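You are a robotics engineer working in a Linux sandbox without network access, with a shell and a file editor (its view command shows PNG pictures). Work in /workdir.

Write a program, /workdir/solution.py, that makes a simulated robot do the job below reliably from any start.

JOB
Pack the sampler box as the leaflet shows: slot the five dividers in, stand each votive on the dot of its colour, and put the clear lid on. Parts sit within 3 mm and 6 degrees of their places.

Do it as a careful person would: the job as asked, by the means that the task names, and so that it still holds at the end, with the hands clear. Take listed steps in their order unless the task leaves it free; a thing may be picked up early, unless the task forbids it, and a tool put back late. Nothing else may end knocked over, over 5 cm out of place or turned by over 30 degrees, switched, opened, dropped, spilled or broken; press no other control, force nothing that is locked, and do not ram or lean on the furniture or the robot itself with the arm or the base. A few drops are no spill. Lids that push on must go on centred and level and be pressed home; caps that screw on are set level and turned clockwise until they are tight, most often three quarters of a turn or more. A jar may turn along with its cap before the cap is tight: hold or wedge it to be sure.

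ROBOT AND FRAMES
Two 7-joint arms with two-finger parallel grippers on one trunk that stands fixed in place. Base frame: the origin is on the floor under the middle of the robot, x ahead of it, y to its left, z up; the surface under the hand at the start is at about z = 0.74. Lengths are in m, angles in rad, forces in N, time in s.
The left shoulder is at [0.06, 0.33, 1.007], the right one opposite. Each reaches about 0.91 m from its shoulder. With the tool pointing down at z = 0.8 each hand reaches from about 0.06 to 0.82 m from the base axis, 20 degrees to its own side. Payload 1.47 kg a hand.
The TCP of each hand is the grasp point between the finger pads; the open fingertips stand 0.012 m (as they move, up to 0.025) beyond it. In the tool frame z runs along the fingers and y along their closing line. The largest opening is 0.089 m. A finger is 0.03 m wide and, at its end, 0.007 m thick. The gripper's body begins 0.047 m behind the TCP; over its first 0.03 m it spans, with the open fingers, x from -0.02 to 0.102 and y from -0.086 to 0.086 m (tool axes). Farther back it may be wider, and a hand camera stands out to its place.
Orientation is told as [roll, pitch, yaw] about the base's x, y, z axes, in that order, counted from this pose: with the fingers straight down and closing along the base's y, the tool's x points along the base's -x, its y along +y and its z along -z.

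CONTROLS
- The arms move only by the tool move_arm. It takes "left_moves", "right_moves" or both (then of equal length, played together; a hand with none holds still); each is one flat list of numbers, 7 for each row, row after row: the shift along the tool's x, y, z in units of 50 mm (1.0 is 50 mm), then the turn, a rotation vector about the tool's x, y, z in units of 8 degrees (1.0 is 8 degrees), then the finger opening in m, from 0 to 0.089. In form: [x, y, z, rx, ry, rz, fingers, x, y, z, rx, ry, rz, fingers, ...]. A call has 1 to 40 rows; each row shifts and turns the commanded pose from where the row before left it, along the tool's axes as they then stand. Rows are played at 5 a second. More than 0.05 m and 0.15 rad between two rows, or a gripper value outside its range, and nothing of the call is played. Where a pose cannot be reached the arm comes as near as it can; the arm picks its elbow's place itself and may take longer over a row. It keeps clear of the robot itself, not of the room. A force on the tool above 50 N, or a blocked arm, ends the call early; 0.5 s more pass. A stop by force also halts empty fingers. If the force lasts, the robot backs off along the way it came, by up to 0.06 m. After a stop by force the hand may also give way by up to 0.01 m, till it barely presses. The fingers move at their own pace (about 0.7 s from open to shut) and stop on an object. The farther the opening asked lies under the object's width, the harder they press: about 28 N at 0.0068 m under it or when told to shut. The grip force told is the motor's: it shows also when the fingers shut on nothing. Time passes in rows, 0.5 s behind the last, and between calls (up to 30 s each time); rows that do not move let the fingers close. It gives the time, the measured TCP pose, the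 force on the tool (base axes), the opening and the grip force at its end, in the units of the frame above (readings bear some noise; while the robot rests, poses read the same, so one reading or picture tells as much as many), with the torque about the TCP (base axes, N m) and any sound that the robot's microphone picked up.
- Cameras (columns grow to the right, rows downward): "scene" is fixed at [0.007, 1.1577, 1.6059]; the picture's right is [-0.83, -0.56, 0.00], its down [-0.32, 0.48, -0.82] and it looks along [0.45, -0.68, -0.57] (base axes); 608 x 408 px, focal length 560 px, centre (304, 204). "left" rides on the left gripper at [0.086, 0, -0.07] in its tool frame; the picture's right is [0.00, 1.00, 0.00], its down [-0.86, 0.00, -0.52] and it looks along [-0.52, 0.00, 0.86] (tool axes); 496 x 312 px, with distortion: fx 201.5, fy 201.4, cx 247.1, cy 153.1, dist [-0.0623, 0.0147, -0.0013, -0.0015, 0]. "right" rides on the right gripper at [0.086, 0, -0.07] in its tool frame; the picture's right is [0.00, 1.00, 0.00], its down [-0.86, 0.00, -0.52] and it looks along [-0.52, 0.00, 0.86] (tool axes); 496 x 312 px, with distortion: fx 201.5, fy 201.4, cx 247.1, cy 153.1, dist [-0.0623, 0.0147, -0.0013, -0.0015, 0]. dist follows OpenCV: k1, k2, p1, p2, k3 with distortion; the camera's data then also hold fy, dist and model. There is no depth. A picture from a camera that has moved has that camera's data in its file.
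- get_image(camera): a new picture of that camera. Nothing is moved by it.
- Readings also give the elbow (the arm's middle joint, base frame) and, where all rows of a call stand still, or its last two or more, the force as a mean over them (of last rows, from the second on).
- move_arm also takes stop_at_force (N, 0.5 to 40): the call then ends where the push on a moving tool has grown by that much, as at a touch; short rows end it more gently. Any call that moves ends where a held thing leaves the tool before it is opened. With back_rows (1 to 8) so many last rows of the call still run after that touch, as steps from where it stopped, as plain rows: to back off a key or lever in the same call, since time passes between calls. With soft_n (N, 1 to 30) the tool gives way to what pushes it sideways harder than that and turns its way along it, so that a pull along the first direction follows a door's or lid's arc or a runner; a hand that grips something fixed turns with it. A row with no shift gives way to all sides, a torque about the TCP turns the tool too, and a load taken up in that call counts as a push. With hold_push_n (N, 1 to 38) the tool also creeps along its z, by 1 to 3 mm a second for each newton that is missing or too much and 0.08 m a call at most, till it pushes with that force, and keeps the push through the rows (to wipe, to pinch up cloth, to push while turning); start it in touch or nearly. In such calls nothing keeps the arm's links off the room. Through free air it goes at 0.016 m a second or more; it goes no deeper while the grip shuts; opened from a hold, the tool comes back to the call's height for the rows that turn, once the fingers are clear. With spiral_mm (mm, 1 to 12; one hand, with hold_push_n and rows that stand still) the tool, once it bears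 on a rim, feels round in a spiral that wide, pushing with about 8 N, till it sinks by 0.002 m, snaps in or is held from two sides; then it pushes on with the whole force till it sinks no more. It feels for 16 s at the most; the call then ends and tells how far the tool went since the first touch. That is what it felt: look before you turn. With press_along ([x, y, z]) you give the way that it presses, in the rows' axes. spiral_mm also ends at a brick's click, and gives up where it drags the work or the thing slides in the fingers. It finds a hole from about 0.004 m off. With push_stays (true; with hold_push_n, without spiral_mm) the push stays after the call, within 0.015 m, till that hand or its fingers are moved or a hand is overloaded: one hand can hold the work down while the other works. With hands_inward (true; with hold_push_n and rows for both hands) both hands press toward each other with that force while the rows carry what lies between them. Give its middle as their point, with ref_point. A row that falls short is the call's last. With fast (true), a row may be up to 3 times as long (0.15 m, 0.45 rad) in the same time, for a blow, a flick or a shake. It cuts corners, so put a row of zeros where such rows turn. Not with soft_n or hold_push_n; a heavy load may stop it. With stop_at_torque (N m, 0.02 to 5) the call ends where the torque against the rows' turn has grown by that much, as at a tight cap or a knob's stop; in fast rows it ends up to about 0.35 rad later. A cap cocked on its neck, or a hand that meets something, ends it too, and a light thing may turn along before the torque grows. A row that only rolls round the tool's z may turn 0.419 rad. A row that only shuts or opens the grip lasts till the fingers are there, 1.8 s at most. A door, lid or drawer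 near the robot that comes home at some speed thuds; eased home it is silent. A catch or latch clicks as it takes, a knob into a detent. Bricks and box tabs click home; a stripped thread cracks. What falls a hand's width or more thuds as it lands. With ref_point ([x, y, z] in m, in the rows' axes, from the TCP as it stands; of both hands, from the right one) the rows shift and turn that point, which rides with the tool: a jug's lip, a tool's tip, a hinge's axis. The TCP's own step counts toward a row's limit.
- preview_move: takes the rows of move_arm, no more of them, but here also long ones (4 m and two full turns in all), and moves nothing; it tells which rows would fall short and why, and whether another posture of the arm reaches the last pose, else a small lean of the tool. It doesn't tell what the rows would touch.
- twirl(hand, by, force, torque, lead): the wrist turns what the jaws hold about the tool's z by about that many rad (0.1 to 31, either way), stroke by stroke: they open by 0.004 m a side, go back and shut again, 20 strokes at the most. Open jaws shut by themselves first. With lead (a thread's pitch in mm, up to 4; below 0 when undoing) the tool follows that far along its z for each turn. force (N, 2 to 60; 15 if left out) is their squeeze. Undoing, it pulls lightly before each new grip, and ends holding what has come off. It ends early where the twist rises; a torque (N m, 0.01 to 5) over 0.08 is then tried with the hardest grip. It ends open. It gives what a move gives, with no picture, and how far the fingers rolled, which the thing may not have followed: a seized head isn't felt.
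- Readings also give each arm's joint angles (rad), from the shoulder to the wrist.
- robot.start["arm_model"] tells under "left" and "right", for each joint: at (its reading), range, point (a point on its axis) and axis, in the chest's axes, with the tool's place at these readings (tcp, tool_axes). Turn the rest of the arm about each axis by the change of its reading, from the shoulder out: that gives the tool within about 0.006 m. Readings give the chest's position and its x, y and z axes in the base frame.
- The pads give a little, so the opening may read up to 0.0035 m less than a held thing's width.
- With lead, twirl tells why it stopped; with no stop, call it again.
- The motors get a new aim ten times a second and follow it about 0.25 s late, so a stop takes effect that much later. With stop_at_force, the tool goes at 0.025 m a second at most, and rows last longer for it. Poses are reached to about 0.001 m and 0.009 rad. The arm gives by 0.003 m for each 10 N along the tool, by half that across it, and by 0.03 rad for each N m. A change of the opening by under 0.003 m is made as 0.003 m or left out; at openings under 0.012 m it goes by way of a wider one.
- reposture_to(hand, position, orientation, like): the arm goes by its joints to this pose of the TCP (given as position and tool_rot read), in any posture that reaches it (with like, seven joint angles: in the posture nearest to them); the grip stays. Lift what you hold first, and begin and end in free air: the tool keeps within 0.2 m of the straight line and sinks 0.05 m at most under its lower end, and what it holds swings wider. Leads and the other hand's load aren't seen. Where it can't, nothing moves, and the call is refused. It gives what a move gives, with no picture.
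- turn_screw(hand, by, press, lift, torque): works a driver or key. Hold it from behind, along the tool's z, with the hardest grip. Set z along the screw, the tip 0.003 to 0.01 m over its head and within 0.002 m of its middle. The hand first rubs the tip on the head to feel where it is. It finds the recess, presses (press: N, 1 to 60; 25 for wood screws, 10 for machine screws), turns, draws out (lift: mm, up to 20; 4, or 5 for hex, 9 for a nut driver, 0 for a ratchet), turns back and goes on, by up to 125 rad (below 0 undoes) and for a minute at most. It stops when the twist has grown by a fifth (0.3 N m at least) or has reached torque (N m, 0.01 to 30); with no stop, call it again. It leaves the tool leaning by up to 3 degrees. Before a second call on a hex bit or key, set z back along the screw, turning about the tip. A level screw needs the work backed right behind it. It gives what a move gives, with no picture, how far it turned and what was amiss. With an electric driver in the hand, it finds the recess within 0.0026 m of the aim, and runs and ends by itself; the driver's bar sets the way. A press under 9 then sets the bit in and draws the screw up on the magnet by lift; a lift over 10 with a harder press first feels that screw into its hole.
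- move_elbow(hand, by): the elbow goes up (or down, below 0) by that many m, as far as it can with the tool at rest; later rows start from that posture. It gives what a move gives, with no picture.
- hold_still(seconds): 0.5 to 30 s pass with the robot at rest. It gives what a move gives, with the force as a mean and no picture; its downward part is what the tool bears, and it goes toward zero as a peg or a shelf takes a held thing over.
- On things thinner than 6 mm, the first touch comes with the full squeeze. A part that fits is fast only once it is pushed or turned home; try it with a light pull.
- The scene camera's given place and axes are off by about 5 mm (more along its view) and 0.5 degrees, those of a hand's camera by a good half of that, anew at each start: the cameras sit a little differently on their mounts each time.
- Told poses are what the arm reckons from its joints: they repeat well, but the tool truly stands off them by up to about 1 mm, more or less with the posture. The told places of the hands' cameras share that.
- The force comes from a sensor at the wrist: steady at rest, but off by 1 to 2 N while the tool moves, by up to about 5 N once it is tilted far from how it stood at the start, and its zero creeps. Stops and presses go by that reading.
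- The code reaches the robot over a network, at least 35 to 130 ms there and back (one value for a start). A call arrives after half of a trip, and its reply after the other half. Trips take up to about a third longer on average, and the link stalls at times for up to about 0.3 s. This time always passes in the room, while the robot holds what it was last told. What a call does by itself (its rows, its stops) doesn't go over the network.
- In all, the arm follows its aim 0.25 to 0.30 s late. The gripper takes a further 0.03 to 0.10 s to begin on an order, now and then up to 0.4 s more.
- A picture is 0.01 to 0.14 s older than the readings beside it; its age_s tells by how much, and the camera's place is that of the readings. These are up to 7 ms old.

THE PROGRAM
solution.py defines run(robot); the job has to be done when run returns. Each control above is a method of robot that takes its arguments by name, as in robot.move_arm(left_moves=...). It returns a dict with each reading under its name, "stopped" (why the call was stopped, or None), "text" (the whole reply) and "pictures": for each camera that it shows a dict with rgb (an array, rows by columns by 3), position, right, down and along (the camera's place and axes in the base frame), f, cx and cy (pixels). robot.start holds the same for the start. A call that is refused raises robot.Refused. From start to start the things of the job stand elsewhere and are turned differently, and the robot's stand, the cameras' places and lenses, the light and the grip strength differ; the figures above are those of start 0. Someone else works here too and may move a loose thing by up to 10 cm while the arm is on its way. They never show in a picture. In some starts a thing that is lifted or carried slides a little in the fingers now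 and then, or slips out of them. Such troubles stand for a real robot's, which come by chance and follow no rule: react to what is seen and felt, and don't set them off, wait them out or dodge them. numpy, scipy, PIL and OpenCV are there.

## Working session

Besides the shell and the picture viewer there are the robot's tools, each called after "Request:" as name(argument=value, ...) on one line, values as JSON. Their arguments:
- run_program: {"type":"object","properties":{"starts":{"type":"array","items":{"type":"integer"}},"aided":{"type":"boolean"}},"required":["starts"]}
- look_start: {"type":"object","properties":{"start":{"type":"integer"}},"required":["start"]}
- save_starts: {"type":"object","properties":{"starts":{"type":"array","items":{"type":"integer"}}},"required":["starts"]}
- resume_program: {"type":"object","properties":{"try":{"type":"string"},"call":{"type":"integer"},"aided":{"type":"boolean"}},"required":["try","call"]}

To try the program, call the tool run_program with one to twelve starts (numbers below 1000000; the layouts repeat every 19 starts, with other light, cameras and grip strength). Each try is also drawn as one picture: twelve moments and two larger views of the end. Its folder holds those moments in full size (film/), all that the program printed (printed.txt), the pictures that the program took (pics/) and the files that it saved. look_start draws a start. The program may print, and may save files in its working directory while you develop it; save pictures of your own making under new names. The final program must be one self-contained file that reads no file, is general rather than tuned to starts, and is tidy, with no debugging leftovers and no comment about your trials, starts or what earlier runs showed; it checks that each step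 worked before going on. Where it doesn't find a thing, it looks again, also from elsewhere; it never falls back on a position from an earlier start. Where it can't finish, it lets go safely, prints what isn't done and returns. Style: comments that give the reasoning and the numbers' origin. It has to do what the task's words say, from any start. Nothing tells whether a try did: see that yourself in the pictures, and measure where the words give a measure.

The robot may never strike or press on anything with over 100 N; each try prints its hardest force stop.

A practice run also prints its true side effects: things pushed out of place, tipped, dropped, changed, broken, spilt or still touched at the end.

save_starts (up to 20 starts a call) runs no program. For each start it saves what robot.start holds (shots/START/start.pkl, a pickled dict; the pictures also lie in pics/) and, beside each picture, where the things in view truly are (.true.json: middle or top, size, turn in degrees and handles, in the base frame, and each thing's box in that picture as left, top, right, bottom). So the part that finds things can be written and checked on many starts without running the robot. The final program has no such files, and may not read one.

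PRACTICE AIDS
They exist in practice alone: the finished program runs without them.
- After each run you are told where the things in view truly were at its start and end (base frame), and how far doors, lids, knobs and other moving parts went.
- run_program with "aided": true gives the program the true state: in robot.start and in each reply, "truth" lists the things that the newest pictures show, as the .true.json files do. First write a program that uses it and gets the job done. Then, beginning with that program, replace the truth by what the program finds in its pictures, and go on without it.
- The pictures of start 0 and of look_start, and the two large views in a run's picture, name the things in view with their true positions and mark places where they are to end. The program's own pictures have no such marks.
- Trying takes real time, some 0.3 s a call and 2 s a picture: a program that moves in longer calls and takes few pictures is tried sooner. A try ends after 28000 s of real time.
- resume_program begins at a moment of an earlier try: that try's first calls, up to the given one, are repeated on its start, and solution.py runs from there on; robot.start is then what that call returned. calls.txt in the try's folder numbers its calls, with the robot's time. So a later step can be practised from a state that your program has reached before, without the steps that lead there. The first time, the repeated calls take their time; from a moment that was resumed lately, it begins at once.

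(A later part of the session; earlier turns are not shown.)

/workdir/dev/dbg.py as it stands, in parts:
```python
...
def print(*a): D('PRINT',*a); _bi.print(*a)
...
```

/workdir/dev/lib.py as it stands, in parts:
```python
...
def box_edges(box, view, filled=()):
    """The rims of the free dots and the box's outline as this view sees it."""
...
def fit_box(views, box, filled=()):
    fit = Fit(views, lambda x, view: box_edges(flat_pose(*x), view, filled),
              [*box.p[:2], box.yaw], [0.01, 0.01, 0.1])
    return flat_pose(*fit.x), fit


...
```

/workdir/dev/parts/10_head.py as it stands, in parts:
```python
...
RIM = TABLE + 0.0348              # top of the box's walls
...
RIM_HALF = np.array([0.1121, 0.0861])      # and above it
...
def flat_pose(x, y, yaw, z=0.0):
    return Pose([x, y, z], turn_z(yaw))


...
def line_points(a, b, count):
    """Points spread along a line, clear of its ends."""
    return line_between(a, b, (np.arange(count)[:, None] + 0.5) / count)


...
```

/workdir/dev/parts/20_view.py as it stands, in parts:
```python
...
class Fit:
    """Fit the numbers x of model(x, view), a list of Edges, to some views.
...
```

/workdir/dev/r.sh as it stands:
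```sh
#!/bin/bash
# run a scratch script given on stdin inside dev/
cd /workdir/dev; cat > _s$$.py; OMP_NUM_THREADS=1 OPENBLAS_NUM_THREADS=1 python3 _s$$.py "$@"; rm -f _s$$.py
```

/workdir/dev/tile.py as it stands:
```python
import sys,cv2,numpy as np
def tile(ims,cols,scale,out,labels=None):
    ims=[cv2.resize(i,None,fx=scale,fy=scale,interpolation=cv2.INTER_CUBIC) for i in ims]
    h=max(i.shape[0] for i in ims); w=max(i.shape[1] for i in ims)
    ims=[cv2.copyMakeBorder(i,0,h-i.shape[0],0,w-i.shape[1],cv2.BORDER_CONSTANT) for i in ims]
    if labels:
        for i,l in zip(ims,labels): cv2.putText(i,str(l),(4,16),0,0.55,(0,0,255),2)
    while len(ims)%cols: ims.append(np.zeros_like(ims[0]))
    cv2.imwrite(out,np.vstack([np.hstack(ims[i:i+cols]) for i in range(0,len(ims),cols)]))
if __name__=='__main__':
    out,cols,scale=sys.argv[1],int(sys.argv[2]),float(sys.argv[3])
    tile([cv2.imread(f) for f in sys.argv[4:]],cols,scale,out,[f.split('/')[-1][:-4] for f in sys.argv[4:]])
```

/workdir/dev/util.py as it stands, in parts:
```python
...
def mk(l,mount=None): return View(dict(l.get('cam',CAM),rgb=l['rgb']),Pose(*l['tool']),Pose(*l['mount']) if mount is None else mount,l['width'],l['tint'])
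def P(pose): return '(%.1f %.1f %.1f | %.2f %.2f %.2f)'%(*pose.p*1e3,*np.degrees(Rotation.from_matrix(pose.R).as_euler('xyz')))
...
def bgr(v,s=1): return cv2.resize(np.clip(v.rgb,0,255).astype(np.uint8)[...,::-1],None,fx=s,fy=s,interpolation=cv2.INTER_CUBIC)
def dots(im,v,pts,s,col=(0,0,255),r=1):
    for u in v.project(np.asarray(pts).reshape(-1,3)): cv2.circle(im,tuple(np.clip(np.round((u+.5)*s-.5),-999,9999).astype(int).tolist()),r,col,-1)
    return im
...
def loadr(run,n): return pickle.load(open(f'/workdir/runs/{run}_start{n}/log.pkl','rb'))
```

Request:
run_program(starts=[3,8], aided=true)

```text
start 3: the program ran to its end; ended at 297 s after 176 calls; force stops 0; side effects: divider short0 is still touched; picture: runs/013_start3/film.png
truly, at the start (base frame, m): sampler box middle [0.525, -0.091, 0.757], turned -88.0 degrees; long divider middle [0.619, -0.373, 0.762], turned -90.0 degrees; long divider middle [0.588, -0.373, 0.762], turned -90.0 degrees; short divider middle [0.557, -0.373, 0.762], turned -90.0 degrees; short divider middle [0.526, -0.373, 0.762], turned -90.0 degrees; short divider middle [0.495, -0.373, 0.762], turned -90.0 degrees; votive middle [0.577, 0.22, 0.773], turned -90.0 degrees; votive middle [0.648, 0.066, 0.773], turned -55.0 degrees; votive middle [0.51, 0.153, 0.773], turned -90.0 degrees; votive middle [0.644, 0.22, 0.773], turned -90.0 degrees; votive middle [0.711, 0.086, 0.773], turned -90.0 degrees; votive middle [0.577, 0.153, 0.773], turned -90.0 degrees; votive middle [0.585, 0.333, 0.765], turned 142.0 degrees; votive middle [0.51, 0.086, 0.773], turned -90.0 degrees; votive middle [0.644, 0.153, 0.773], turned -90.0 degrees; votive middle [0.51, 0.22, 0.773], turned -90.0 degrees
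truly, at the end (base frame, m): sampler box middle [0.525, -0.09, 0.757], turned -87.0 degrees; long divider middle [0.499, -0.091, 0.761], turned -87.0 degrees; long divider middle [0.551, -0.088, 0.761], turned -87.0 degrees; short divider middle [0.302, -0.358, 0.998], turned 39.0 degrees; short divider middle [0.526, -0.373, 0.762], turned -90.0 degrees; short divider middle [0.528, -0.141, 0.761], turned 3.0 degrees; votive middle [0.577, 0.22, 0.773], turned -90.0 degrees; votive middle [0.648, 0.066, 0.773], turned -55.0 degrees; votive middle [0.51, 0.153, 0.773], turned -90.0 degrees; votive middle [0.644, 0.22, 0.773], turned -90.0 degrees; votive middle [0.711, 0.086, 0.773], turned -90.0 degrees; votive middle [0.577, 0.153, 0.773], turned -90.0 degrees; votive middle [0.585, 0.333, 0.765], turned 142.0 degrees; votive middle [0.51, 0.086, 0.773], turned -90.0 degrees; votive middle [0.644, 0.153, 0.773], turned -90.0 degrees; votive middle [0.51, 0.22, 0.773], turned -90.0 degrees
slot_divider[2]: the divider did not go home
slot_divider[2]: the divider did not go home
slot_divider[3]: the right arm: stopped in row 5 (right hand): the held thing left the tool; the commanded pose is now the measured one
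slot_divider[3]: the divider did not go home
slot_divider[3]: the divider did not go home
slot_divider[3]: the divider did not go home
slot_divider[3]: the divider did not go home
slot_divider[3]: the divider did not go home
not finished: too many tries

start 8: the program ran to its end; ended at 293 s after 147 calls; force stops 0; side effects: divider short2 is still touched; picture: runs/013_start8/film.png
truly, at the start (base frame, m): sampler box middle [0.555, -0.045, 0.757], turned -79.0 degrees; long divider middle [0.619, -0.323, 0.762], turned -90.0 degrees; long divider middle [0.588, -0.323, 0.762], turned -90.0 degrees; short divider middle [0.557, -0.323, 0.762], turned -90.0 degrees; short divider middle [0.526, -0.323, 0.762], turned -90.0 degrees; short divider middle [0.495, -0.323, 0.762], turned -90.0 degrees; votive middle [0.576, 0.27, 0.773], turned -90.0 degrees; votive middle [0.646, 0.126, 0.773], turned 96.0 degrees; votive middle [0.509, 0.203, 0.773], turned -90.0 degrees; votive middle [0.643, 0.27, 0.773], turned -90.0 degrees; votive middle [0.71, 0.136, 0.773], turned -90.0 degrees; votive middle [0.576, 0.203, 0.773], turned -90.0 degrees; votive middle [0.74, 0.296, 0.773], turned -81.0 degrees; votive middle [0.509, 0.136, 0.773], turned -90.0 degrees; votive middle [0.643, 0.203, 0.773], turned -90.0 degrees; votive middle [0.509, 0.27, 0.773], turned -90.0 degrees
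truly, at the end (base frame, m): sampler box middle [0.555, -0.045, 0.757], turned -79.0 degrees; long divider middle [0.53, -0.05, 0.761], turned 101.0 degrees; long divider middle [0.581, -0.04, 0.761], turned 101.0 degrees; short divider middle [0.557, -0.323, 0.762], turned -90.0 degrees; short divider middle [0.526, -0.323, 0.762], turned -90.0 degrees; short divider middle [0.301, -0.359, 0.999], turned 39.0 degrees; votive middle [0.576, 0.27, 0.773], turned -90.0 degrees; votive middle [0.646, 0.126, 0.773], turned 96.0 degrees; votive middle [0.509, 0.203, 0.773], turned -90.0 degrees; votive middle [0.643, 0.27, 0.773], turned -90.0 degrees; votive middle [0.71, 0.136, 0.773], turned -90.0 degrees; votive middle [0.576, 0.203, 0.773], turned -90.0 degrees; votive middle [0.74, 0.296, 0.773], turned -81.0 degrees; votive middle [0.509, 0.136, 0.773], turned -90.0 degrees; votive middle [0.643, 0.203, 0.773], turned -90.0 degrees; votive middle [0.509, 0.27, 0.773], turned -90.0 degrees
slot_divider[1]: the fingers met something on the way down
slot_divider[2]: the divider did not go home
slot_divider[2]: the divider did not go home
slot_divider[2]: the divider did not go home
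slot_divider[2]: the divider did not go home
slot_divider[2]: the divider did not go home
slot_divider[2]: the divider did not go home
not finished: too many tries
```

```bash
cd /workdir/runs; grep -v '  mv\|\[pic\|^votive' 013_start3/dbg.txt | cut -c1-190 | head -90
```

```text
mount left [-2.6  0.6  0.8  1.2  3.1 -0.3] (523.4 -90.3 0.0 | 0.00 0.00 92.11) sup 0.95 n 1538 doubt [0.02, 0.02, 0.45, 0.13, 0.06, 0.04, 0.22, 0.45, 0.53]
mount right [ 2.5 -0.9  1.5 -5.1 -2.1 -2.7] (525.4 -91.1 0.0 | 0.00 0.00 91.94) sup 1.00 n 1612 doubt [0.02, 0.02, 0.88, 0.1, 0.11, 0.04, 0.47, 0.38, 0.86]
divider 0.214 (588.2 -372.7 776.0 | -0.00 -0.00 89.84) sup 1.00 n 128 doubt [0.11, 0.06, 0.0, 0.0, 0.0, 0.85]
divider 0.214 (619.2 -373.0 776.0 | -0.00 -0.00 89.79) sup 0.98 n 126 doubt [0.1, 0.06, 0.0, 0.0, 0.0, 0.89]
divider 0.162 (557.2 -373.6 776.0 | -0.00 -0.00 89.84) sup 1.00 n 88 doubt [0.19, 0.06, 0.0, 0.0, 0.0, 1.29]
divider 0.162 (526.1 -373.0 776.0 | 0.00 0.00 89.93) sup 1.00 n 88 doubt [0.16, 0.06, 0.0, 0.0, 0.0, 1.25]
divider 0.162 (495.1 -372.1 776.0 | 0.00 0.00 89.95) sup 1.00 n 88 doubt [0.18, 0.06, 0.0, 0.0, 0.0, 1.24]
rack (588.3 -372.5 776.1 | -0.00 -0.00 89.85) sup 0.98 n 95 doubt [0.09, 0.05, 0.09, 0.0, 0.0, 0.67]
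box (525.3 -90.9 0.0 | 0.00 0.00 91.99) sup 0.95 n 215 doubt [0.04, 0.03, 0.5]
held (-25.9 -0.3 7.3 | -180.00 0.11 0.44) sup 0.97 n 29 doubt [0.12, 0.19, 0.48, 0.0, 4.83, 2.3] rel (-0.3 0.6 38.6 | -0.07 0.24 -0.48)
box (525.2 -90.8 0.0 | 0.00 0.00 91.99) sup 0.94 n 212 doubt [0.03, 0.03, 0.47]
held (-25.9 -0.3 7.0 | -180.00 0.23 0.45) sup 0.97 n 29 doubt [0.12, 0.19, 0.48, 0.0, 4.82, 2.23] rel (-0.3 -0.6 31.1 | -0.07 0.10 0.03)
inserted (0.3 -0.1 0.4 | -0.11 -0.46 -0.25) [0.3, 0.2, 0.6] [-0.04, 0.03, 0.0]
box (525.3 -90.9 0.0 | 0.00 0.00 92.07) sup 0.98 n 306 doubt [0.04, 0.03, 0.5]
seat (0.4 -0.1 -0.1 | 0.00 0.21 0.05) sup 0.99 n 127 doubt [0.1, 0.08, 0.19, 0.0, 2.75, 1.15]
rack (618.6 -372.5 776.0 | -0.00 -0.00 89.78) sup 1.00 n 89 doubt [0.1, 0.04, 0.09, 0.0, 0.0, 0.65]
box (524.8 -91.0 0.0 | 0.00 0.00 92.13) sup 0.95 n 195 doubt [0.04, 0.03, 0.52]
held (-24.6 -0.2 8.2 | 180.00 -0.36 0.35) sup 0.97 n 33 doubt [0.11, 0.2, 0.35, 0.0, 3.84, 2.28] rel (0.4 0.7 36.3 | 0.01 0.63 -0.30)
box (524.9 -90.9 0.0 | 0.00 0.00 92.11) sup 0.95 n 196 doubt [0.03, 0.03, 0.49]
held (-24.6 -0.2 8.2 | 180.00 -0.36 0.35) sup 1.00 n 34 doubt [0.11, 0.19, 0.34, 0.0, 3.83, 2.25] rel (-0.9 0.5 29.9 | 0.06 0.13 0.23)
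box (525.1 -90.7 0.0 | 0.00 0.00 92.05) sup 0.96 n 199 doubt [0.04, 0.03, 0.51]
held (-24.6 -0.2 8.2 | 180.00 -0.36 0.35) sup 0.97 n 33 doubt [0.11, 0.19, 0.34, 0.0, 3.83, 2.18] rel (-0.7 0.6 31.4 | 0.08 0.15 0.24)
box (525.1 -90.8 0.0 | 0.00 0.00 92.05) sup 0.97 n 202 doubt [0.04, 0.03, 0.51]
held (-24.6 -0.4 8.2 | 180.00 -0.36 0.44) sup 1.00 n 34 doubt [0.11, 0.19, 0.34, 0.0, 3.83, 2.19] rel (-0.7 0.7 31.4 | 0.08 0.16 0.15)
box (525.1 -90.8 0.0 | 0.00 0.00 92.05) sup 0.95 n 199 doubt [0.04, 0.03, 0.52]
held (-24.6 -0.3 8.2 | 180.00 -0.38 0.39) sup 0.97 n 33 doubt [0.11, 0.2, 0.34, 0.0, 3.83, 2.28] rel (-0.7 0.6 31.4 | 0.08 0.17 0.20)
box (524.8 -90.7 0.0 | 0.00 0.00 92.08) sup 0.96 n 194 doubt [0.04, 0.03, 0.51]
held (-24.6 -0.3 8.2 | 180.00 -0.36 0.41) sup 0.97 n 33 doubt [0.11, 0.19, 0.34, 0.0, 3.83, 2.28] rel (-0.7 0.9 31.2 | 0.06 0.14 -0.35)
box (524.9 -91.1 0.0 | 0.00 0.00 92.08) sup 0.99 n 203 doubt [0.04, 0.03, 0.44]
held (-24.5 -0.3 8.1 | 180.00 -0.34 0.41) sup 0.97 n 33 doubt [0.11, 0.19, 0.34, 0.0, 3.83, 2.27] rel (-0.7 -0.1 31.2 | 0.07 0.11 -0.34)
inserted (0.1 0.5 0.9 | -0.00 0.23 -0.01) [0.1, -0.1, 0.7] [0.08, 0.04, -0.02]
box (525.3 -91.0 0.0 | 0.00 0.00 92.19) sup 1.00 n 282 doubt [0.03, 0.03, 0.46]
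seat (0.5 -0.0 0.1 | -0.00 -0.07 0.10) sup 0.95 n 122 doubt [0.12, 0.09, 0.22, 0.0, 3.05, 1.2]
rack (495.1 -372.6 776.0 | 0.00 0.00 89.83) sup 0.95 n 84 doubt [0.12, 0.04, 0.09, 0.0, 0.0, 0.86]
box (525.3 -90.5 0.0 | 0.00 0.00 92.17) sup 0.97 n 206 doubt [0.03, 0.03, 0.42]
held (-0.3 0.0 7.2 | -180.00 0.09 0.32) sup 1.00 n 28 doubt [0.12, 0.14, 0.48, 0.0, 4.92, 2.29] rel (-0.9 0.1 37.8 | -0.09 -0.05 -0.31)
box (525.2 -90.5 0.0 | 0.00 0.00 92.18) sup 0.93 n 187 doubt [0.03, 0.04, 0.46]
held (-0.2 -0.1 7.0 | -180.00 0.16 0.40) sup 1.00 n 28 doubt [0.12, 0.13, 0.48, 0.0, 4.91, 2.23] rel (-0.5 0.3 31.0 | -0.11 -0.15 0.10)
inserted (-0.2 -0.1 26.7 | -0.23 -0.16 0.03) [-0.1, 0.1, 0.0] [-0.02, -0.01, 0.0]
PRINT slot_divider[2]: the divider did not go home
box (525.9 -90.7 0.0 | 0.00 0.00 92.34) sup 0.94 n 200 doubt [0.03, 0.03, 0.43]
held (-0.2 -0.0 6.7 | -180.00 0.25 0.36) sup 1.00 n 28 doubt [0.12, 0.13, 0.48, 0.0, 4.91, 2.21] rel (-0.7 0.4 37.7 | 0.35 -0.02 -0.03)
box (525.9 -90.6 0.0 | 0.00 0.00 92.33) sup 0.92 n 186 doubt [0.03, 0.03, 0.45]
held (-0.2 -0.0 6.5 | -180.00 0.32 0.36) sup 1.00 n 28 doubt [0.12, 0.13, 0.47, 0.0, 4.9, 2.1] rel (-0.1 0.6 31.2 | 0.35 -0.13 -0.01)
inserted (-0.6 0.6 26.0 | 0.23 -0.38 -0.09) [0.1, 0.2, 0.2] [-0.03, 0.02, 0.0]
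PRINT slot_divider[2]: the divider did not go home
box (526.7 -90.4 0.0 | 0.00 0.00 92.45) sup 0.94 n 199 doubt [0.03, 0.03, 0.46]
held (-0.3 -0.0 6.3 | -180.00 0.39 0.35) sup 1.00 n 28 doubt [0.12, 0.13, 0.47, 0.0, 4.91, 2.1] rel (-0.3 -0.2 37.9 | 0.26 -0.06 -0.12)
box (526.5 -90.6 0.0 | 0.00 0.00 92.44) sup 0.92 n 186 doubt [0.03, 0.04, 0.46]
held (-0.2 0.0 6.1 | -180.00 0.44 0.35) sup 1.00 n 28 doubt [0.12, 0.12, 0.47, 0.0, 4.9, 2.05] rel (0.1 -0.1 31.5 | 0.27 -0.12 -0.11)
inserted (0.7 -0.5 1.1 | 0.23 -0.27 -0.17) [-0.2, 0.0, 1.4] [-0.02, -0.08, 0.0]
box (528.3 -90.2 0.0 | 0.00 0.00 92.62) sup 0.94 n 205 doubt [0.04, 0.04, 0.65]
seat (-0.3 -0.1 -0.1 | -0.00 0.39 -0.01) sup 1.00 n 88 doubt [0.29, 0.11, 0.27, 0.0, 7.5, 2.69]
rack (526.1 -371.8 776.0 | 0.00 0.00 89.83) sup 0.97 n 85 doubt [0.23, 0.04, 0.1, 0.0, 0.0, 0.76]
PRINT slot_divider[3]: the right arm: stopped in row 5 (right hand): the held thing left the tool; the commanded pose is now the measured one
rack (556.9 -371.2 776.0 | -0.00 -0.00 89.80) sup 0.94 n 83 doubt [0.16, 0.03, 0.1, 0.0, 0.0, 0.73]
box (528.3 -90.3 0.0 | 0.00 0.00 92.68) sup 0.95 n 200 doubt [0.03, 0.03, 0.44]
held (1.0 0.1 7.2 | -180.00 0.09 0.28) sup 1.00 n 30 doubt [0.13, 0.12, 0.48, 0.0, 4.92, 2.03] rel (1.6 0.8 37.9 | 0.10 -0.17 -0.63)
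box (528.2 -90.5 0.0 | 0.00 0.00 92.70) sup 0.92 n 187 doubt [0.03, 0.03, 0.42]
held (2.4 0.0 7.0 | -180.00 0.16 0.34) sup 1.00 n 30 doubt [0.13, 0.11, 0.47, 0.0, 4.9, 1.92] rel (1.5 0.8 30.6 | 0.10 -0.23 -0.19)
box (528.1 -90.4 0.0 | 0.00 0.00 92.65) sup 0.92 n 189 doubt [0.03, 0.03, 0.41]
held (2.3 0.0 6.8 | -180.00 0.23 0.32) sup 1.00 n 30 doubt [0.13, 0.11, 0.47, 0.0, 4.9, 1.88] rel (0.5 0.7 31.1 | 0.10 -0.31 -0.15)
box (528.1 -90.4 0.0 | 0.00 0.00 92.66) sup 0.91 n 185 doubt [0.03, 0.03, 0.41]
held (2.3 0.0 6.6 | -180.00 0.29 0.34) sup 1.00 n 30 doubt [0.13, 0.11, 0.47, 0.0, 4.9, 1.87] rel (0.5 0.7 31.2 | 0.10 -0.35 -0.17)
box (528.2 -90.3 0.0 | 0.00 0.00 92.68) sup 0.92 n 184 doubt [0.03, 0.03, 0.43]
held (2.3 0.0 6.4 | -180.00 0.35 0.33) sup 1.00 n 30 doubt [0.13, 0.11, 0.47, 0.0, 4.89, 1.87] rel (0.3 0.5 30.9 | 0.07 0.11 0.32)
box (528.2 -90.4 0.0 | 0.00 0.00 92.66) sup 0.92 n 184 doubt [0.03, 0.03, 0.42]
held (2.3 0.0 6.2 | -180.00 0.40 0.34) sup 1.00 n 30 doubt [0.13, 0.11, 0.47, 0.0, 4.89, 1.83] rel (0.3 0.5 31.1 | 0.07 0.04 0.33)
box (528.2 -90.4 0.0 | 0.00 0.00 92.68) sup 0.91 n 182 doubt [0.03, 0.03, 0.41]
held (2.3 0.0 6.1 | -180.00 0.44 0.34) sup 1.00 n 30 doubt [0.13, 0.11, 0.47, 0.0, 4.89, 1.81] rel (0.3 0.5 31.3 | 0.07 -0.00 0.31)
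inserted (0.0 -0.1 2.1 | -0.00 -0.16 -0.29) [0.5, 0.1, 0.6] [-0.03, -0.02, -0.01]
PRINT slot_divider[3]: the divider did not go home
box (528.0 -89.9 0.0 | 0.00 0.00 92.65) sup 0.93 n 199 doubt [0.03, 0.03, 0.44]
held (2.3 0.0 6.0 | -180.00 0.47 0.34) sup 1.00 n 30 doubt [0.13, 0.11, 0.47, 0.0, 4.89, 1.85] rel (-0.2 -0.4 37.7 | 0.10 -0.10 0.35)
box (527.9 -90.0 0.0 | 0.00 0.00 92.63) sup 0.91 n 185 doubt [0.03, 0.03, 0.41]
held (2.3 0.1 5.9 | -180.00 0.50 0.33) sup 1.00 n 30 doubt [0.13, 0.11, 0.47, 0.0, 4.89, 1.84] rel (0.1 0.8 30.9 | 0.09 -0.14 0.37)
box (527.9 -90.0 0.0 | 0.00 0.00 92.62) sup 0.93 n 186 doubt [0.03, 0.03, 0.4]
held (2.3 0.1 5.7 | -180.00 0.53 0.34) sup 1.00 n 30 doubt [0.13, 0.11, 0.47, 0.0, 4.89, 1.8] rel (0.1 0.8 31.1 | 0.08 -0.16 0.38)
box (528.0 -90.1 0.0 | 0.00 0.00 92.65) sup 0.91 n 185 doubt [0.03, 0.03, 0.39]
held (2.3 0.1 5.7 | -180.00 0.56 0.34) sup 1.00 n 30 doubt [0.13, 0.11, 0.47, 0.0, 4.89, 1.8] rel (0.0 0.8 31.1 | 0.10 -0.19 -0.15)
box (528.1 -89.9 0.0 | 0.00 0.00 92.64) sup 0.90 n 183 doubt [0.03, 0.03, 0.42]
held (2.3 0.0 5.6 | -180.00 0.57 0.35) sup 1.00 n 30 doubt [0.13, 0.11, 0.47, 0.0, 4.89, 1.81] rel (0.2 -0.2 31.3 | 0.10 -0.22 -0.15)
inserted (0.6 -0.1 2.5 | -0.00 -0.28 -0.32) [0.0, -0.1, 1.1] [-0.02, -0.02, -0.01]
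PRINT slot_divider[3]: the divider did not go home
box (527.4 -89.9 0.0 | 0.00 0.00 92.65) sup 0.91 n 192 doubt [0.03, 0.03, 0.44]
held (2.3 0.1 5.5 | -180.00 0.59 0.35) sup 1.00 n 30 doubt [0.13, 0.11, 0.47, 0.0, 4.89, 1.79] rel (0.3 0.0 37.5 | 0.14 -0.02 0.34)
box (527.5 -89.9 0.0 | 0.00 0.00 92.64) sup 0.93 n 187 doubt [0.03, 0.04, 0.42]
held (2.3 0.0 5.5 | -180.00 0.60 0.35) sup 1.00 n 30 doubt [0.13, 0.11, 0.47, 0.0, 4.88, 1.78] rel (-0.2 0.1 31.3 | 0.14 -0.03 0.33)
inserted (-0.6 -0.4 2.7 | 0.11 -0.08 0.25) [0.7, 0.1, 0.6] [-0.03, -0.04, -0.01]
PRINT slot_divider[3]: the divider did not go home
```

```bash
cd /workdir/runs; grep -n 'insert_divider' 013_start3/dbg.txt | awk '{print $3}' | tr '\n' ' ' | cut -c1-200; echo; grep 'inserted\|PRINT\|^box\|^held\|^rack' 013_start8/dbg.txt | cut -c1-170 | sed 's/doubt \[[^]]*\]//' | grep -B2 'inserted' | head -40; grep -A6 'slot_divider\[2\]' 013_start3/dbg.txt | head -0; grep -B3 'inserted (-0.2 -0.1 26.7' 013_start3/dbg.txt | cut -c1-330
```

```text
17 18 21 22 23 24 25 26 27 30 31 32 33 34 35 39 40 41 42 43 44 45 46 47 48 49 50 51 52 53 54 55 56 

box (554.6 -44.5 0.0 | 0.00 0.00 100.93) sup 0.89 n 202 
held (-26.5 0.1 6.2 | 180.00 0.58 -0.25) sup 1.00 n 30  rel (-0.3 0.2 30.5 | 0.01 0.02 0.11)
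inserted (-0.6 -0.1 1.8 | -0.11 -0.06 0.14) [0.5, -0.1, 0.7] [0.08, 0.07, 0.0]
--
box (554.8 -44.6 0.0 | 0.00 0.00 100.99) sup 0.93 n 197 
held (-25.9 0.1 6.8 | 180.00 0.29 -0.24) sup 1.00 n 30  rel (-0.1 0.3 30.8 | 0.05 0.17 -0.19)
inserted (-0.1 -0.1 0.6 | 0.00 -0.18 -0.05) [0.7, 0.3, 0.5] [-0.01, 0.1, 0.02]
--
box (554.7 -44.5 0.0 | 0.00 0.00 100.96) sup 0.89 n 173 
held (-1.0 -0.1 7.2 | 180.00 0.09 -0.20) sup 1.00 n 28  rel (0.3 0.4 30.1 | -0.32 -0.16 -0.19)
inserted (0.3 0.3 26.4 | -0.00 -0.61 -0.19) [0.4, 0.1, 0.0] [-0.02, 0.06, 0.01]
--
box (554.5 -44.5 0.0 | 0.00 0.00 100.98) sup 0.92 n 181 
held (-1.7 0.0 6.8 | 180.00 0.20 -0.30) sup 1.00 n 28  rel (0.1 0.3 31.6 | -0.20 0.33 0.12)
inserted (0.3 -0.0 26.4 | -0.40 -0.09 0.13) [0.3, 0.5, -0.2] [-0.08, 0.04, 0.01]
--
box (554.4 -44.4 0.0 | 0.00 0.00 100.98) sup 0.91 n 178 
held (-2.1 0.0 6.0 | 180.00 0.48 -0.32) sup 1.00 n 26  rel (0.4 0.1 31.0 | -0.09 0.24 0.06)
inserted (0.8 -0.2 26.7 | 0.17 -0.20 0.03) [0.5, -0.2, 1.6] [0.01, -0.03, -0.01]
--
box (554.5 -44.6 0.0 | 0.00 0.00 101.00) sup 0.93 n 181 
held (-2.3 0.0 5.6 | 180.00 0.60 -0.29) sup 1.00 n 26  rel (-0.0 0.5 30.7 | 0.02 0.15 -0.11)
inserted (0.4 0.2 25.9 | -0.23 -0.37 -0.14) [0.5, 0.2, 0.2] [-0.03, 0.06, 0.02]
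--
box (554.6 -44.6 0.0 | 0.00 0.00 101.00) sup 0.92 n 177 
held (-2.9 0.1 5.2 | 180.00 0.74 -0.34) sup 1.00 n 26  rel (0.1 0.5 31.5 | 0.07 0.13 -0.08)
inserted (0.4 0.4 25.4 | -0.11 -0.34 -0.08) [0.3, -0.1, 0.8] [0.02, -0.01, 0.02]
--
box (554.8 -44.5 0.0 | 0.00 0.00 101.05) sup 0.92 n 176 
held (-3.4 0.1 4.8 | 180.00 0.88 -0.35) sup 1.00 n 26  rel (0.0 0.2 31.2 | 0.18 0.17 -0.13)
inserted (0.5 0.2 26.6 | 0.23 0.03 -0.07) [0.1, -0.2, 0.4] [0.01, 0.0, 0.0]
box (525.2 -90.5 0.0 | 0.00 0.00 92.18) sup 0.93 n 187 doubt [0.03, 0.04, 0.46]
held (-0.2 -0.1 7.0 | -180.00 0.16 0.40) sup 1.00 n 28 doubt [0.12, 0.13, 0.48, 0.0, 4.91, 2.23] rel (-0.5 0.3 31.0 | -0.11 -0.15 0.10)
  mv r n=13 t=180.9 p=[527.3, -142.6, 808.7] miss=[-0.1, 0.1, -28.7] [-0.2, 0.1, -0.1] F=[-0.1, 0.1, 0.0] w=0.0029/25 el=[0.2, -0.28, 1.27] q=[0.3, 0.3, 0.1, 2.1, -0.0, 0.7, 0.4] stopped in row 4 (right hand): the force on the tool changed by as much as was asked; the commanded pose now lies on the row's line, as far along as t 
inserted (-0.2 -0.1 26.7 | -0.23 -0.16 0.03) [-0.1, 0.1, 0.0] [-0.02, -0.01, 0.0]
```

```bash
cd /workdir/dev; grep '\[pic' ../runs/013_start8/dbg.txt | awk '{print $2,$4}' | grep insert | awk '{print $1}' | tr '\n' ' '; ./r.sh <<'E' 2>&1 | cut -c1-220 | head -30
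from util import *
ims=[]
for n,k in((3,31),(3,35),(3,41),(8,27)):
    L=loadr('013',n); l=L[k]; v=mk(l); t=[t for t in l['truth'] if 'box' in t['name']][0]
    box,f=fit_box([v],flat_pose(*t['centre'][:2],np.radians(t['yaw'])))
    f2=Fit([v],lambda x,view: box_edges(flat_pose(*x),view),[*box.p[:2],box.yaw,0],[.01,.01,.1,.003])
    print(n,k,l['tag'],P(box),np.round(f2.x*1e3,1),[(t['centre'],t['yaw']) for t in l['truth'] if t['name'].startswith('short') and t['centre'][2]>.77],P(v.tool))
    im=bgr(v,3)
    for s in(-1,1): dots(im,v,box@line_points([-.11,s*RIM_HALF[1],RIM],[.11,s*RIM_HALF[1],RIM],40),3,(0,255,0))
    for s in(-1,1): dots(im,v,box@line_points([-.11,s*.081,RIM],[.11,s*.081,RIM],40),3,(0,255,255))
    ims.append(im[0:900,540:940])
tile(ims,4,1,'/workdir/v/a.png')
E
```

```text
16 17 18 19 20 21 31 32 33 36 37 38 39 40 41 42 43 44 45 46 47 48 49 3 31 insert_divider/slot_divider/attempt (525.2 -90.5 0.0 | 0.00 0.00 -87.83) [  525.4   -90.5 -1533.      0.3] [([0.528, -0.143, 0.792], 3.0)] (527.0 -142.3 813.0 | 179.89 0.01 2.68)
3 35 insert_divider/slot_divider/attempt (526.5 -90.6 0.0 | 0.00 0.00 -87.57) [  526.6   -90.6 -1528.2     0.3] [([0.53, -0.143, 0.792], 3.0)] (529.1 -142.6 812.7 | -179.72 0.32 2.68)
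3 41 insert_divider/slot_divider/attempt (528.1 -90.4 0.0 | 0.00 0.00 -87.35) [  528.2   -90.4 -1524.4     0.1] [([0.528, -0.09, 0.791], 3.0)] (526.3 -89.7 812.9 | -179.90 -0.08 2.83)
8 27 view_of/<genexpr>/wide_views (554.5 -44.8 0.0 | 0.00 0.00 -79.08) [  554.5   -44.7 -1380.2     0.2] [] (561.0 3.0 1020.7 | 179.84 -0.01 119.95)
```

View /workdir/v/a.png

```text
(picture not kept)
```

```bash
cd /workdir/runs; grep -B7 -A14 'met something' 013_start8/dbg.txt | sed 's/doubt \[[^]]*\]//; s/el=.*q=/q=/' | cut -c1-210; grep -B4 -A2 'left the tool' 013_start3/dbg.txt | head -8| sed 's/el=.*q=/q=/' | cut -c1-260
```

```text
divider 0.162 (495.2 -323.0 776.0 | 0.00 -0.00 90.24) sup 1.00 n 88 
divider 0.162 (557.2 -322.5 776.0 | 0.00 -0.00 90.25) sup 1.00 n 88 
  mv r n=30 t=157.8 p=[619.7, -368.0, 843.5] miss=[0.4, -0.3, 0.0] [-0.1, 0.0, -0.2] F=[0.3, 0.3, 0.4] w=0.0072/0 q=[0.2, 0.5, -0.3, 1.8, 0.1, 0.9, 1.4]  
  [pic 26 right take_divider/slot_divider/attempt t=158 cpu=12]
rack (619.2 -322.1 776.0 | -0.00 -0.00 90.34) sup 0.98 n 126 
  mv r n=3 t=159.2 p=[619.0, -348.1, 827.8] miss=[-0.0, 0.4, 0.7] [-0.1, 0.0, -0.1] F=[0.3, -0.2, 0.2] w=0.0072/0 q=[0.2, 0.5, -0.2, 1.8, 0.1, 0.8, 1.4]  
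  mv r n=10 t=162.1 p=[619.6, -347.9, 784.7] miss=[-0.2, -0.2, -1.2] [-0.1, 0.0, -0.1] F=[-0.5, 0.0, 0.5] w=0.0072/0 q=[0.2, 0.6, -0.2, 1.9, 0.2, 0.8, 1.4] stopped in row 10 (right hand): the force on the tool 
PRINT slot_divider[1]: the fingers met something on the way down
  mv r n=9 t=164.5 p=[619.1, -348.0, 875.3] miss=[0.1, 0.7, -0.3] [-0.0, 0.0, -0.0] F=[0.1, 0.1, 0.1] w=0.0072/0 q=[0.2, 0.4, -0.3, 1.8, 0.1, 1.0, 1.4]  
  mv r n=33 t=172.3 p=[560.8, 2.9, 1020.8] miss=[0.4, -0.9, -0.9] [-0.2, 0.0, -0.1] F=[0.0, -0.2, 0.2] w=0.0889/0 q=[0.3, 0.5, 0.4, 1.3, -0.2, 1.4, -1.4]  
  [pic 27 right view_of/<genexpr>/wide_views t=172 cpu=12]
  mv r n=32 t=179.8 p=[619.0, -301.9, 971.6] miss=[0.1, 0.9, -0.2] [-0.2, 0.1, -0.1] F=[0.5, 0.2, -0.3] w=0.0889/0 q=[0.2, 0.3, -0.2, 1.6, 0.1, 1.2, 1.5]  
  [pic 28 right view_of/<genexpr>/<genexpr> t=180 cpu=12]
divider 0.214 (619.0 -309.8 776.0 | 0.00 -0.00 90.43) sup 0.73 n 94 
divider 0.162 (526.0 -322.6 776.0 | 0.00 0.00 90.37) sup 1.00 n 88 
divider 0.162 (557.0 -322.4 776.0 | 0.00 -0.00 90.39) sup 1.00 n 88 
divider 0.162 (494.9 -322.7 776.0 | 0.00 0.00 90.34) sup 1.00 n 88 
  mv r n=29 t=186.7 p=[620.1, -288.3, 971.8] miss=[-0.3, -0.3, -0.4] [-0.2, -0.0, 0.0] F=[0.3, 0.0, -0.5] w=0.0889/0 q=[-0.1, 0.3, 0.2, 1.6, -0.1, 1.2, -1.5]  
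  [pic 29 right view_of/<genexpr>/<genexpr> t=187 cpu=13]
divider 0.214 (619.4 -322.1 776.0 | -0.00 0.00 90.27) sup 0.97 n 124 
divider 0.162 (526.5 -323.1 776.0 | 0.00 -0.00 90.26) sup 1.00 n 88 
divider 0.162 (495.5 -322.9 776.0 | 0.00 -0.00 90.23) sup 1.00 n 88 
rack (526.1 -371.8 776.0 | 0.00 0.00 89.83) sup 0.97 n 85 doubt [0.23, 0.04, 0.1, 0.0, 0.0, 0.76]
  mv r n=3 t=213.8 p=[526.6, -371.8, 828.4] miss=[-0.0, -0.5, 0.1] [-0.2, 0.0, -0.1] F=[0.6, 0.3, 0.4] w=0.0088/0 q=[0.0, 0.2, -0.1, 2.2, 0.0, 0.7, 1.5]  
  mv r n=10 t=216.4 p=[526.0, -371.6, 782.6] miss=[-0.2, 0.1, 0.9] [-0.2, 0.0, -0.1] F=[0.1, 0.1, 0.4] w=0.0088/0 q=[0.0, 0.3, -0.1, 2.2, 0.1, 0.6, 1.4]  
  mv r n=2 t=217.5 p=[526.0, -371.6, 782.7] miss=[-0.2, 0.1, 0.5] [-0.2, 0.0, -0.0] F=[0.2, 0.1, 0.6] w=0.0029/24 q=[0.0, 0.3, -0.1, 2.2, 0.1, 0.6, 1.4]  
  mv r n=8 t=219.0 p=[526.2, -371.9, 823.5] miss=[0.1, -0.1, 20.0] [0.0, -0.0, 0.1] F=[0.3, 0.4, 0.2] w=0.0000/22 q=[0.1, 0.2, -0.1, 2.2, 0.0, 0.7, 1.5] stopped in row 5 (right hand): the held thing left the tool; the commanded pose is now the measured one 
PRINT slot_divider[3]: the right arm: stopped in row 5 (right hand): the held thing left the tool; the commanded pose is now the measured one
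  mv r n=2 t=219.9 p=[526.4, -371.9, 823.2] miss=[-0.0, -0.2, 0.3] [-0.1, 0.0, -0.1] F=[0.1, 0.3, 0.1] w=0.0000/22 q=[0.1, 0.2, -0.1, 2.2, 0.0, 0.7, 1.4]  
  mv r n=6 t=221.7 p=[526.1, -371.4, 875.1] miss=[-0.5, 0.2, -0.1] [0.0, -0.0, -0.1] F=[0.5, 0.3, 0.1] w=0.0000/23 q=[0.1, 0.1, -0.1, 2.2, 0.0, 0.8, 1.5]  
```

```bash
cd /workdir/dev; wc -l *.py parts/* 2>/dev/null; ls; cat build.sh; cat r.sh; ls ../runs | tail -5
```

```text
    37 base.py
    36 core.py
    42 dbg.py
    45 exp1.py
    17 exp2.py
    20 exp3.py
  1651 lib.py
    36 m1.py
    30 m2.py
    18 m3.py
    18 t1.py
    10 t2.py
    12 tile.py
    29 util.py
   212 parts/10_head.py
   228 parts/20_view.py
   139 parts/30_box.py
   119 parts/40_votive.py
    93 parts/45_lid.py
   186 parts/50_arm.py
   277 parts/60_scene.py
   397 parts/70_job.py
  3652 total
base.py
build.sh
core.py
dbg.py
exp1.py
exp2.py
exp3.py
lib.py
m1.py
m2.py
m3.py
parts
r.sh
t1.py
t2.py
tile.py
util.py
x004.npy
#!/bin/bash
# usage: build.sh [extra files...]  (parts + extras -> solution.py)
cd /workdir; cat dev/parts/*.py "$@" > solution.py; cat dev/parts/*.py > dev/lib.py; python3 -m py_compile solution.py
#!/bin/bash
# run a scratch script given on stdin inside dev/
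cd /workdir/dev; cat > _s$$.py; OMP_NUM_THREADS=1 OPENBLAS_NUM_THREADS=1 python3 _s$$.py "$@"; rm -f _s$$.py
011_start17
011_start18
012_start0
013_start3
013_start8
```

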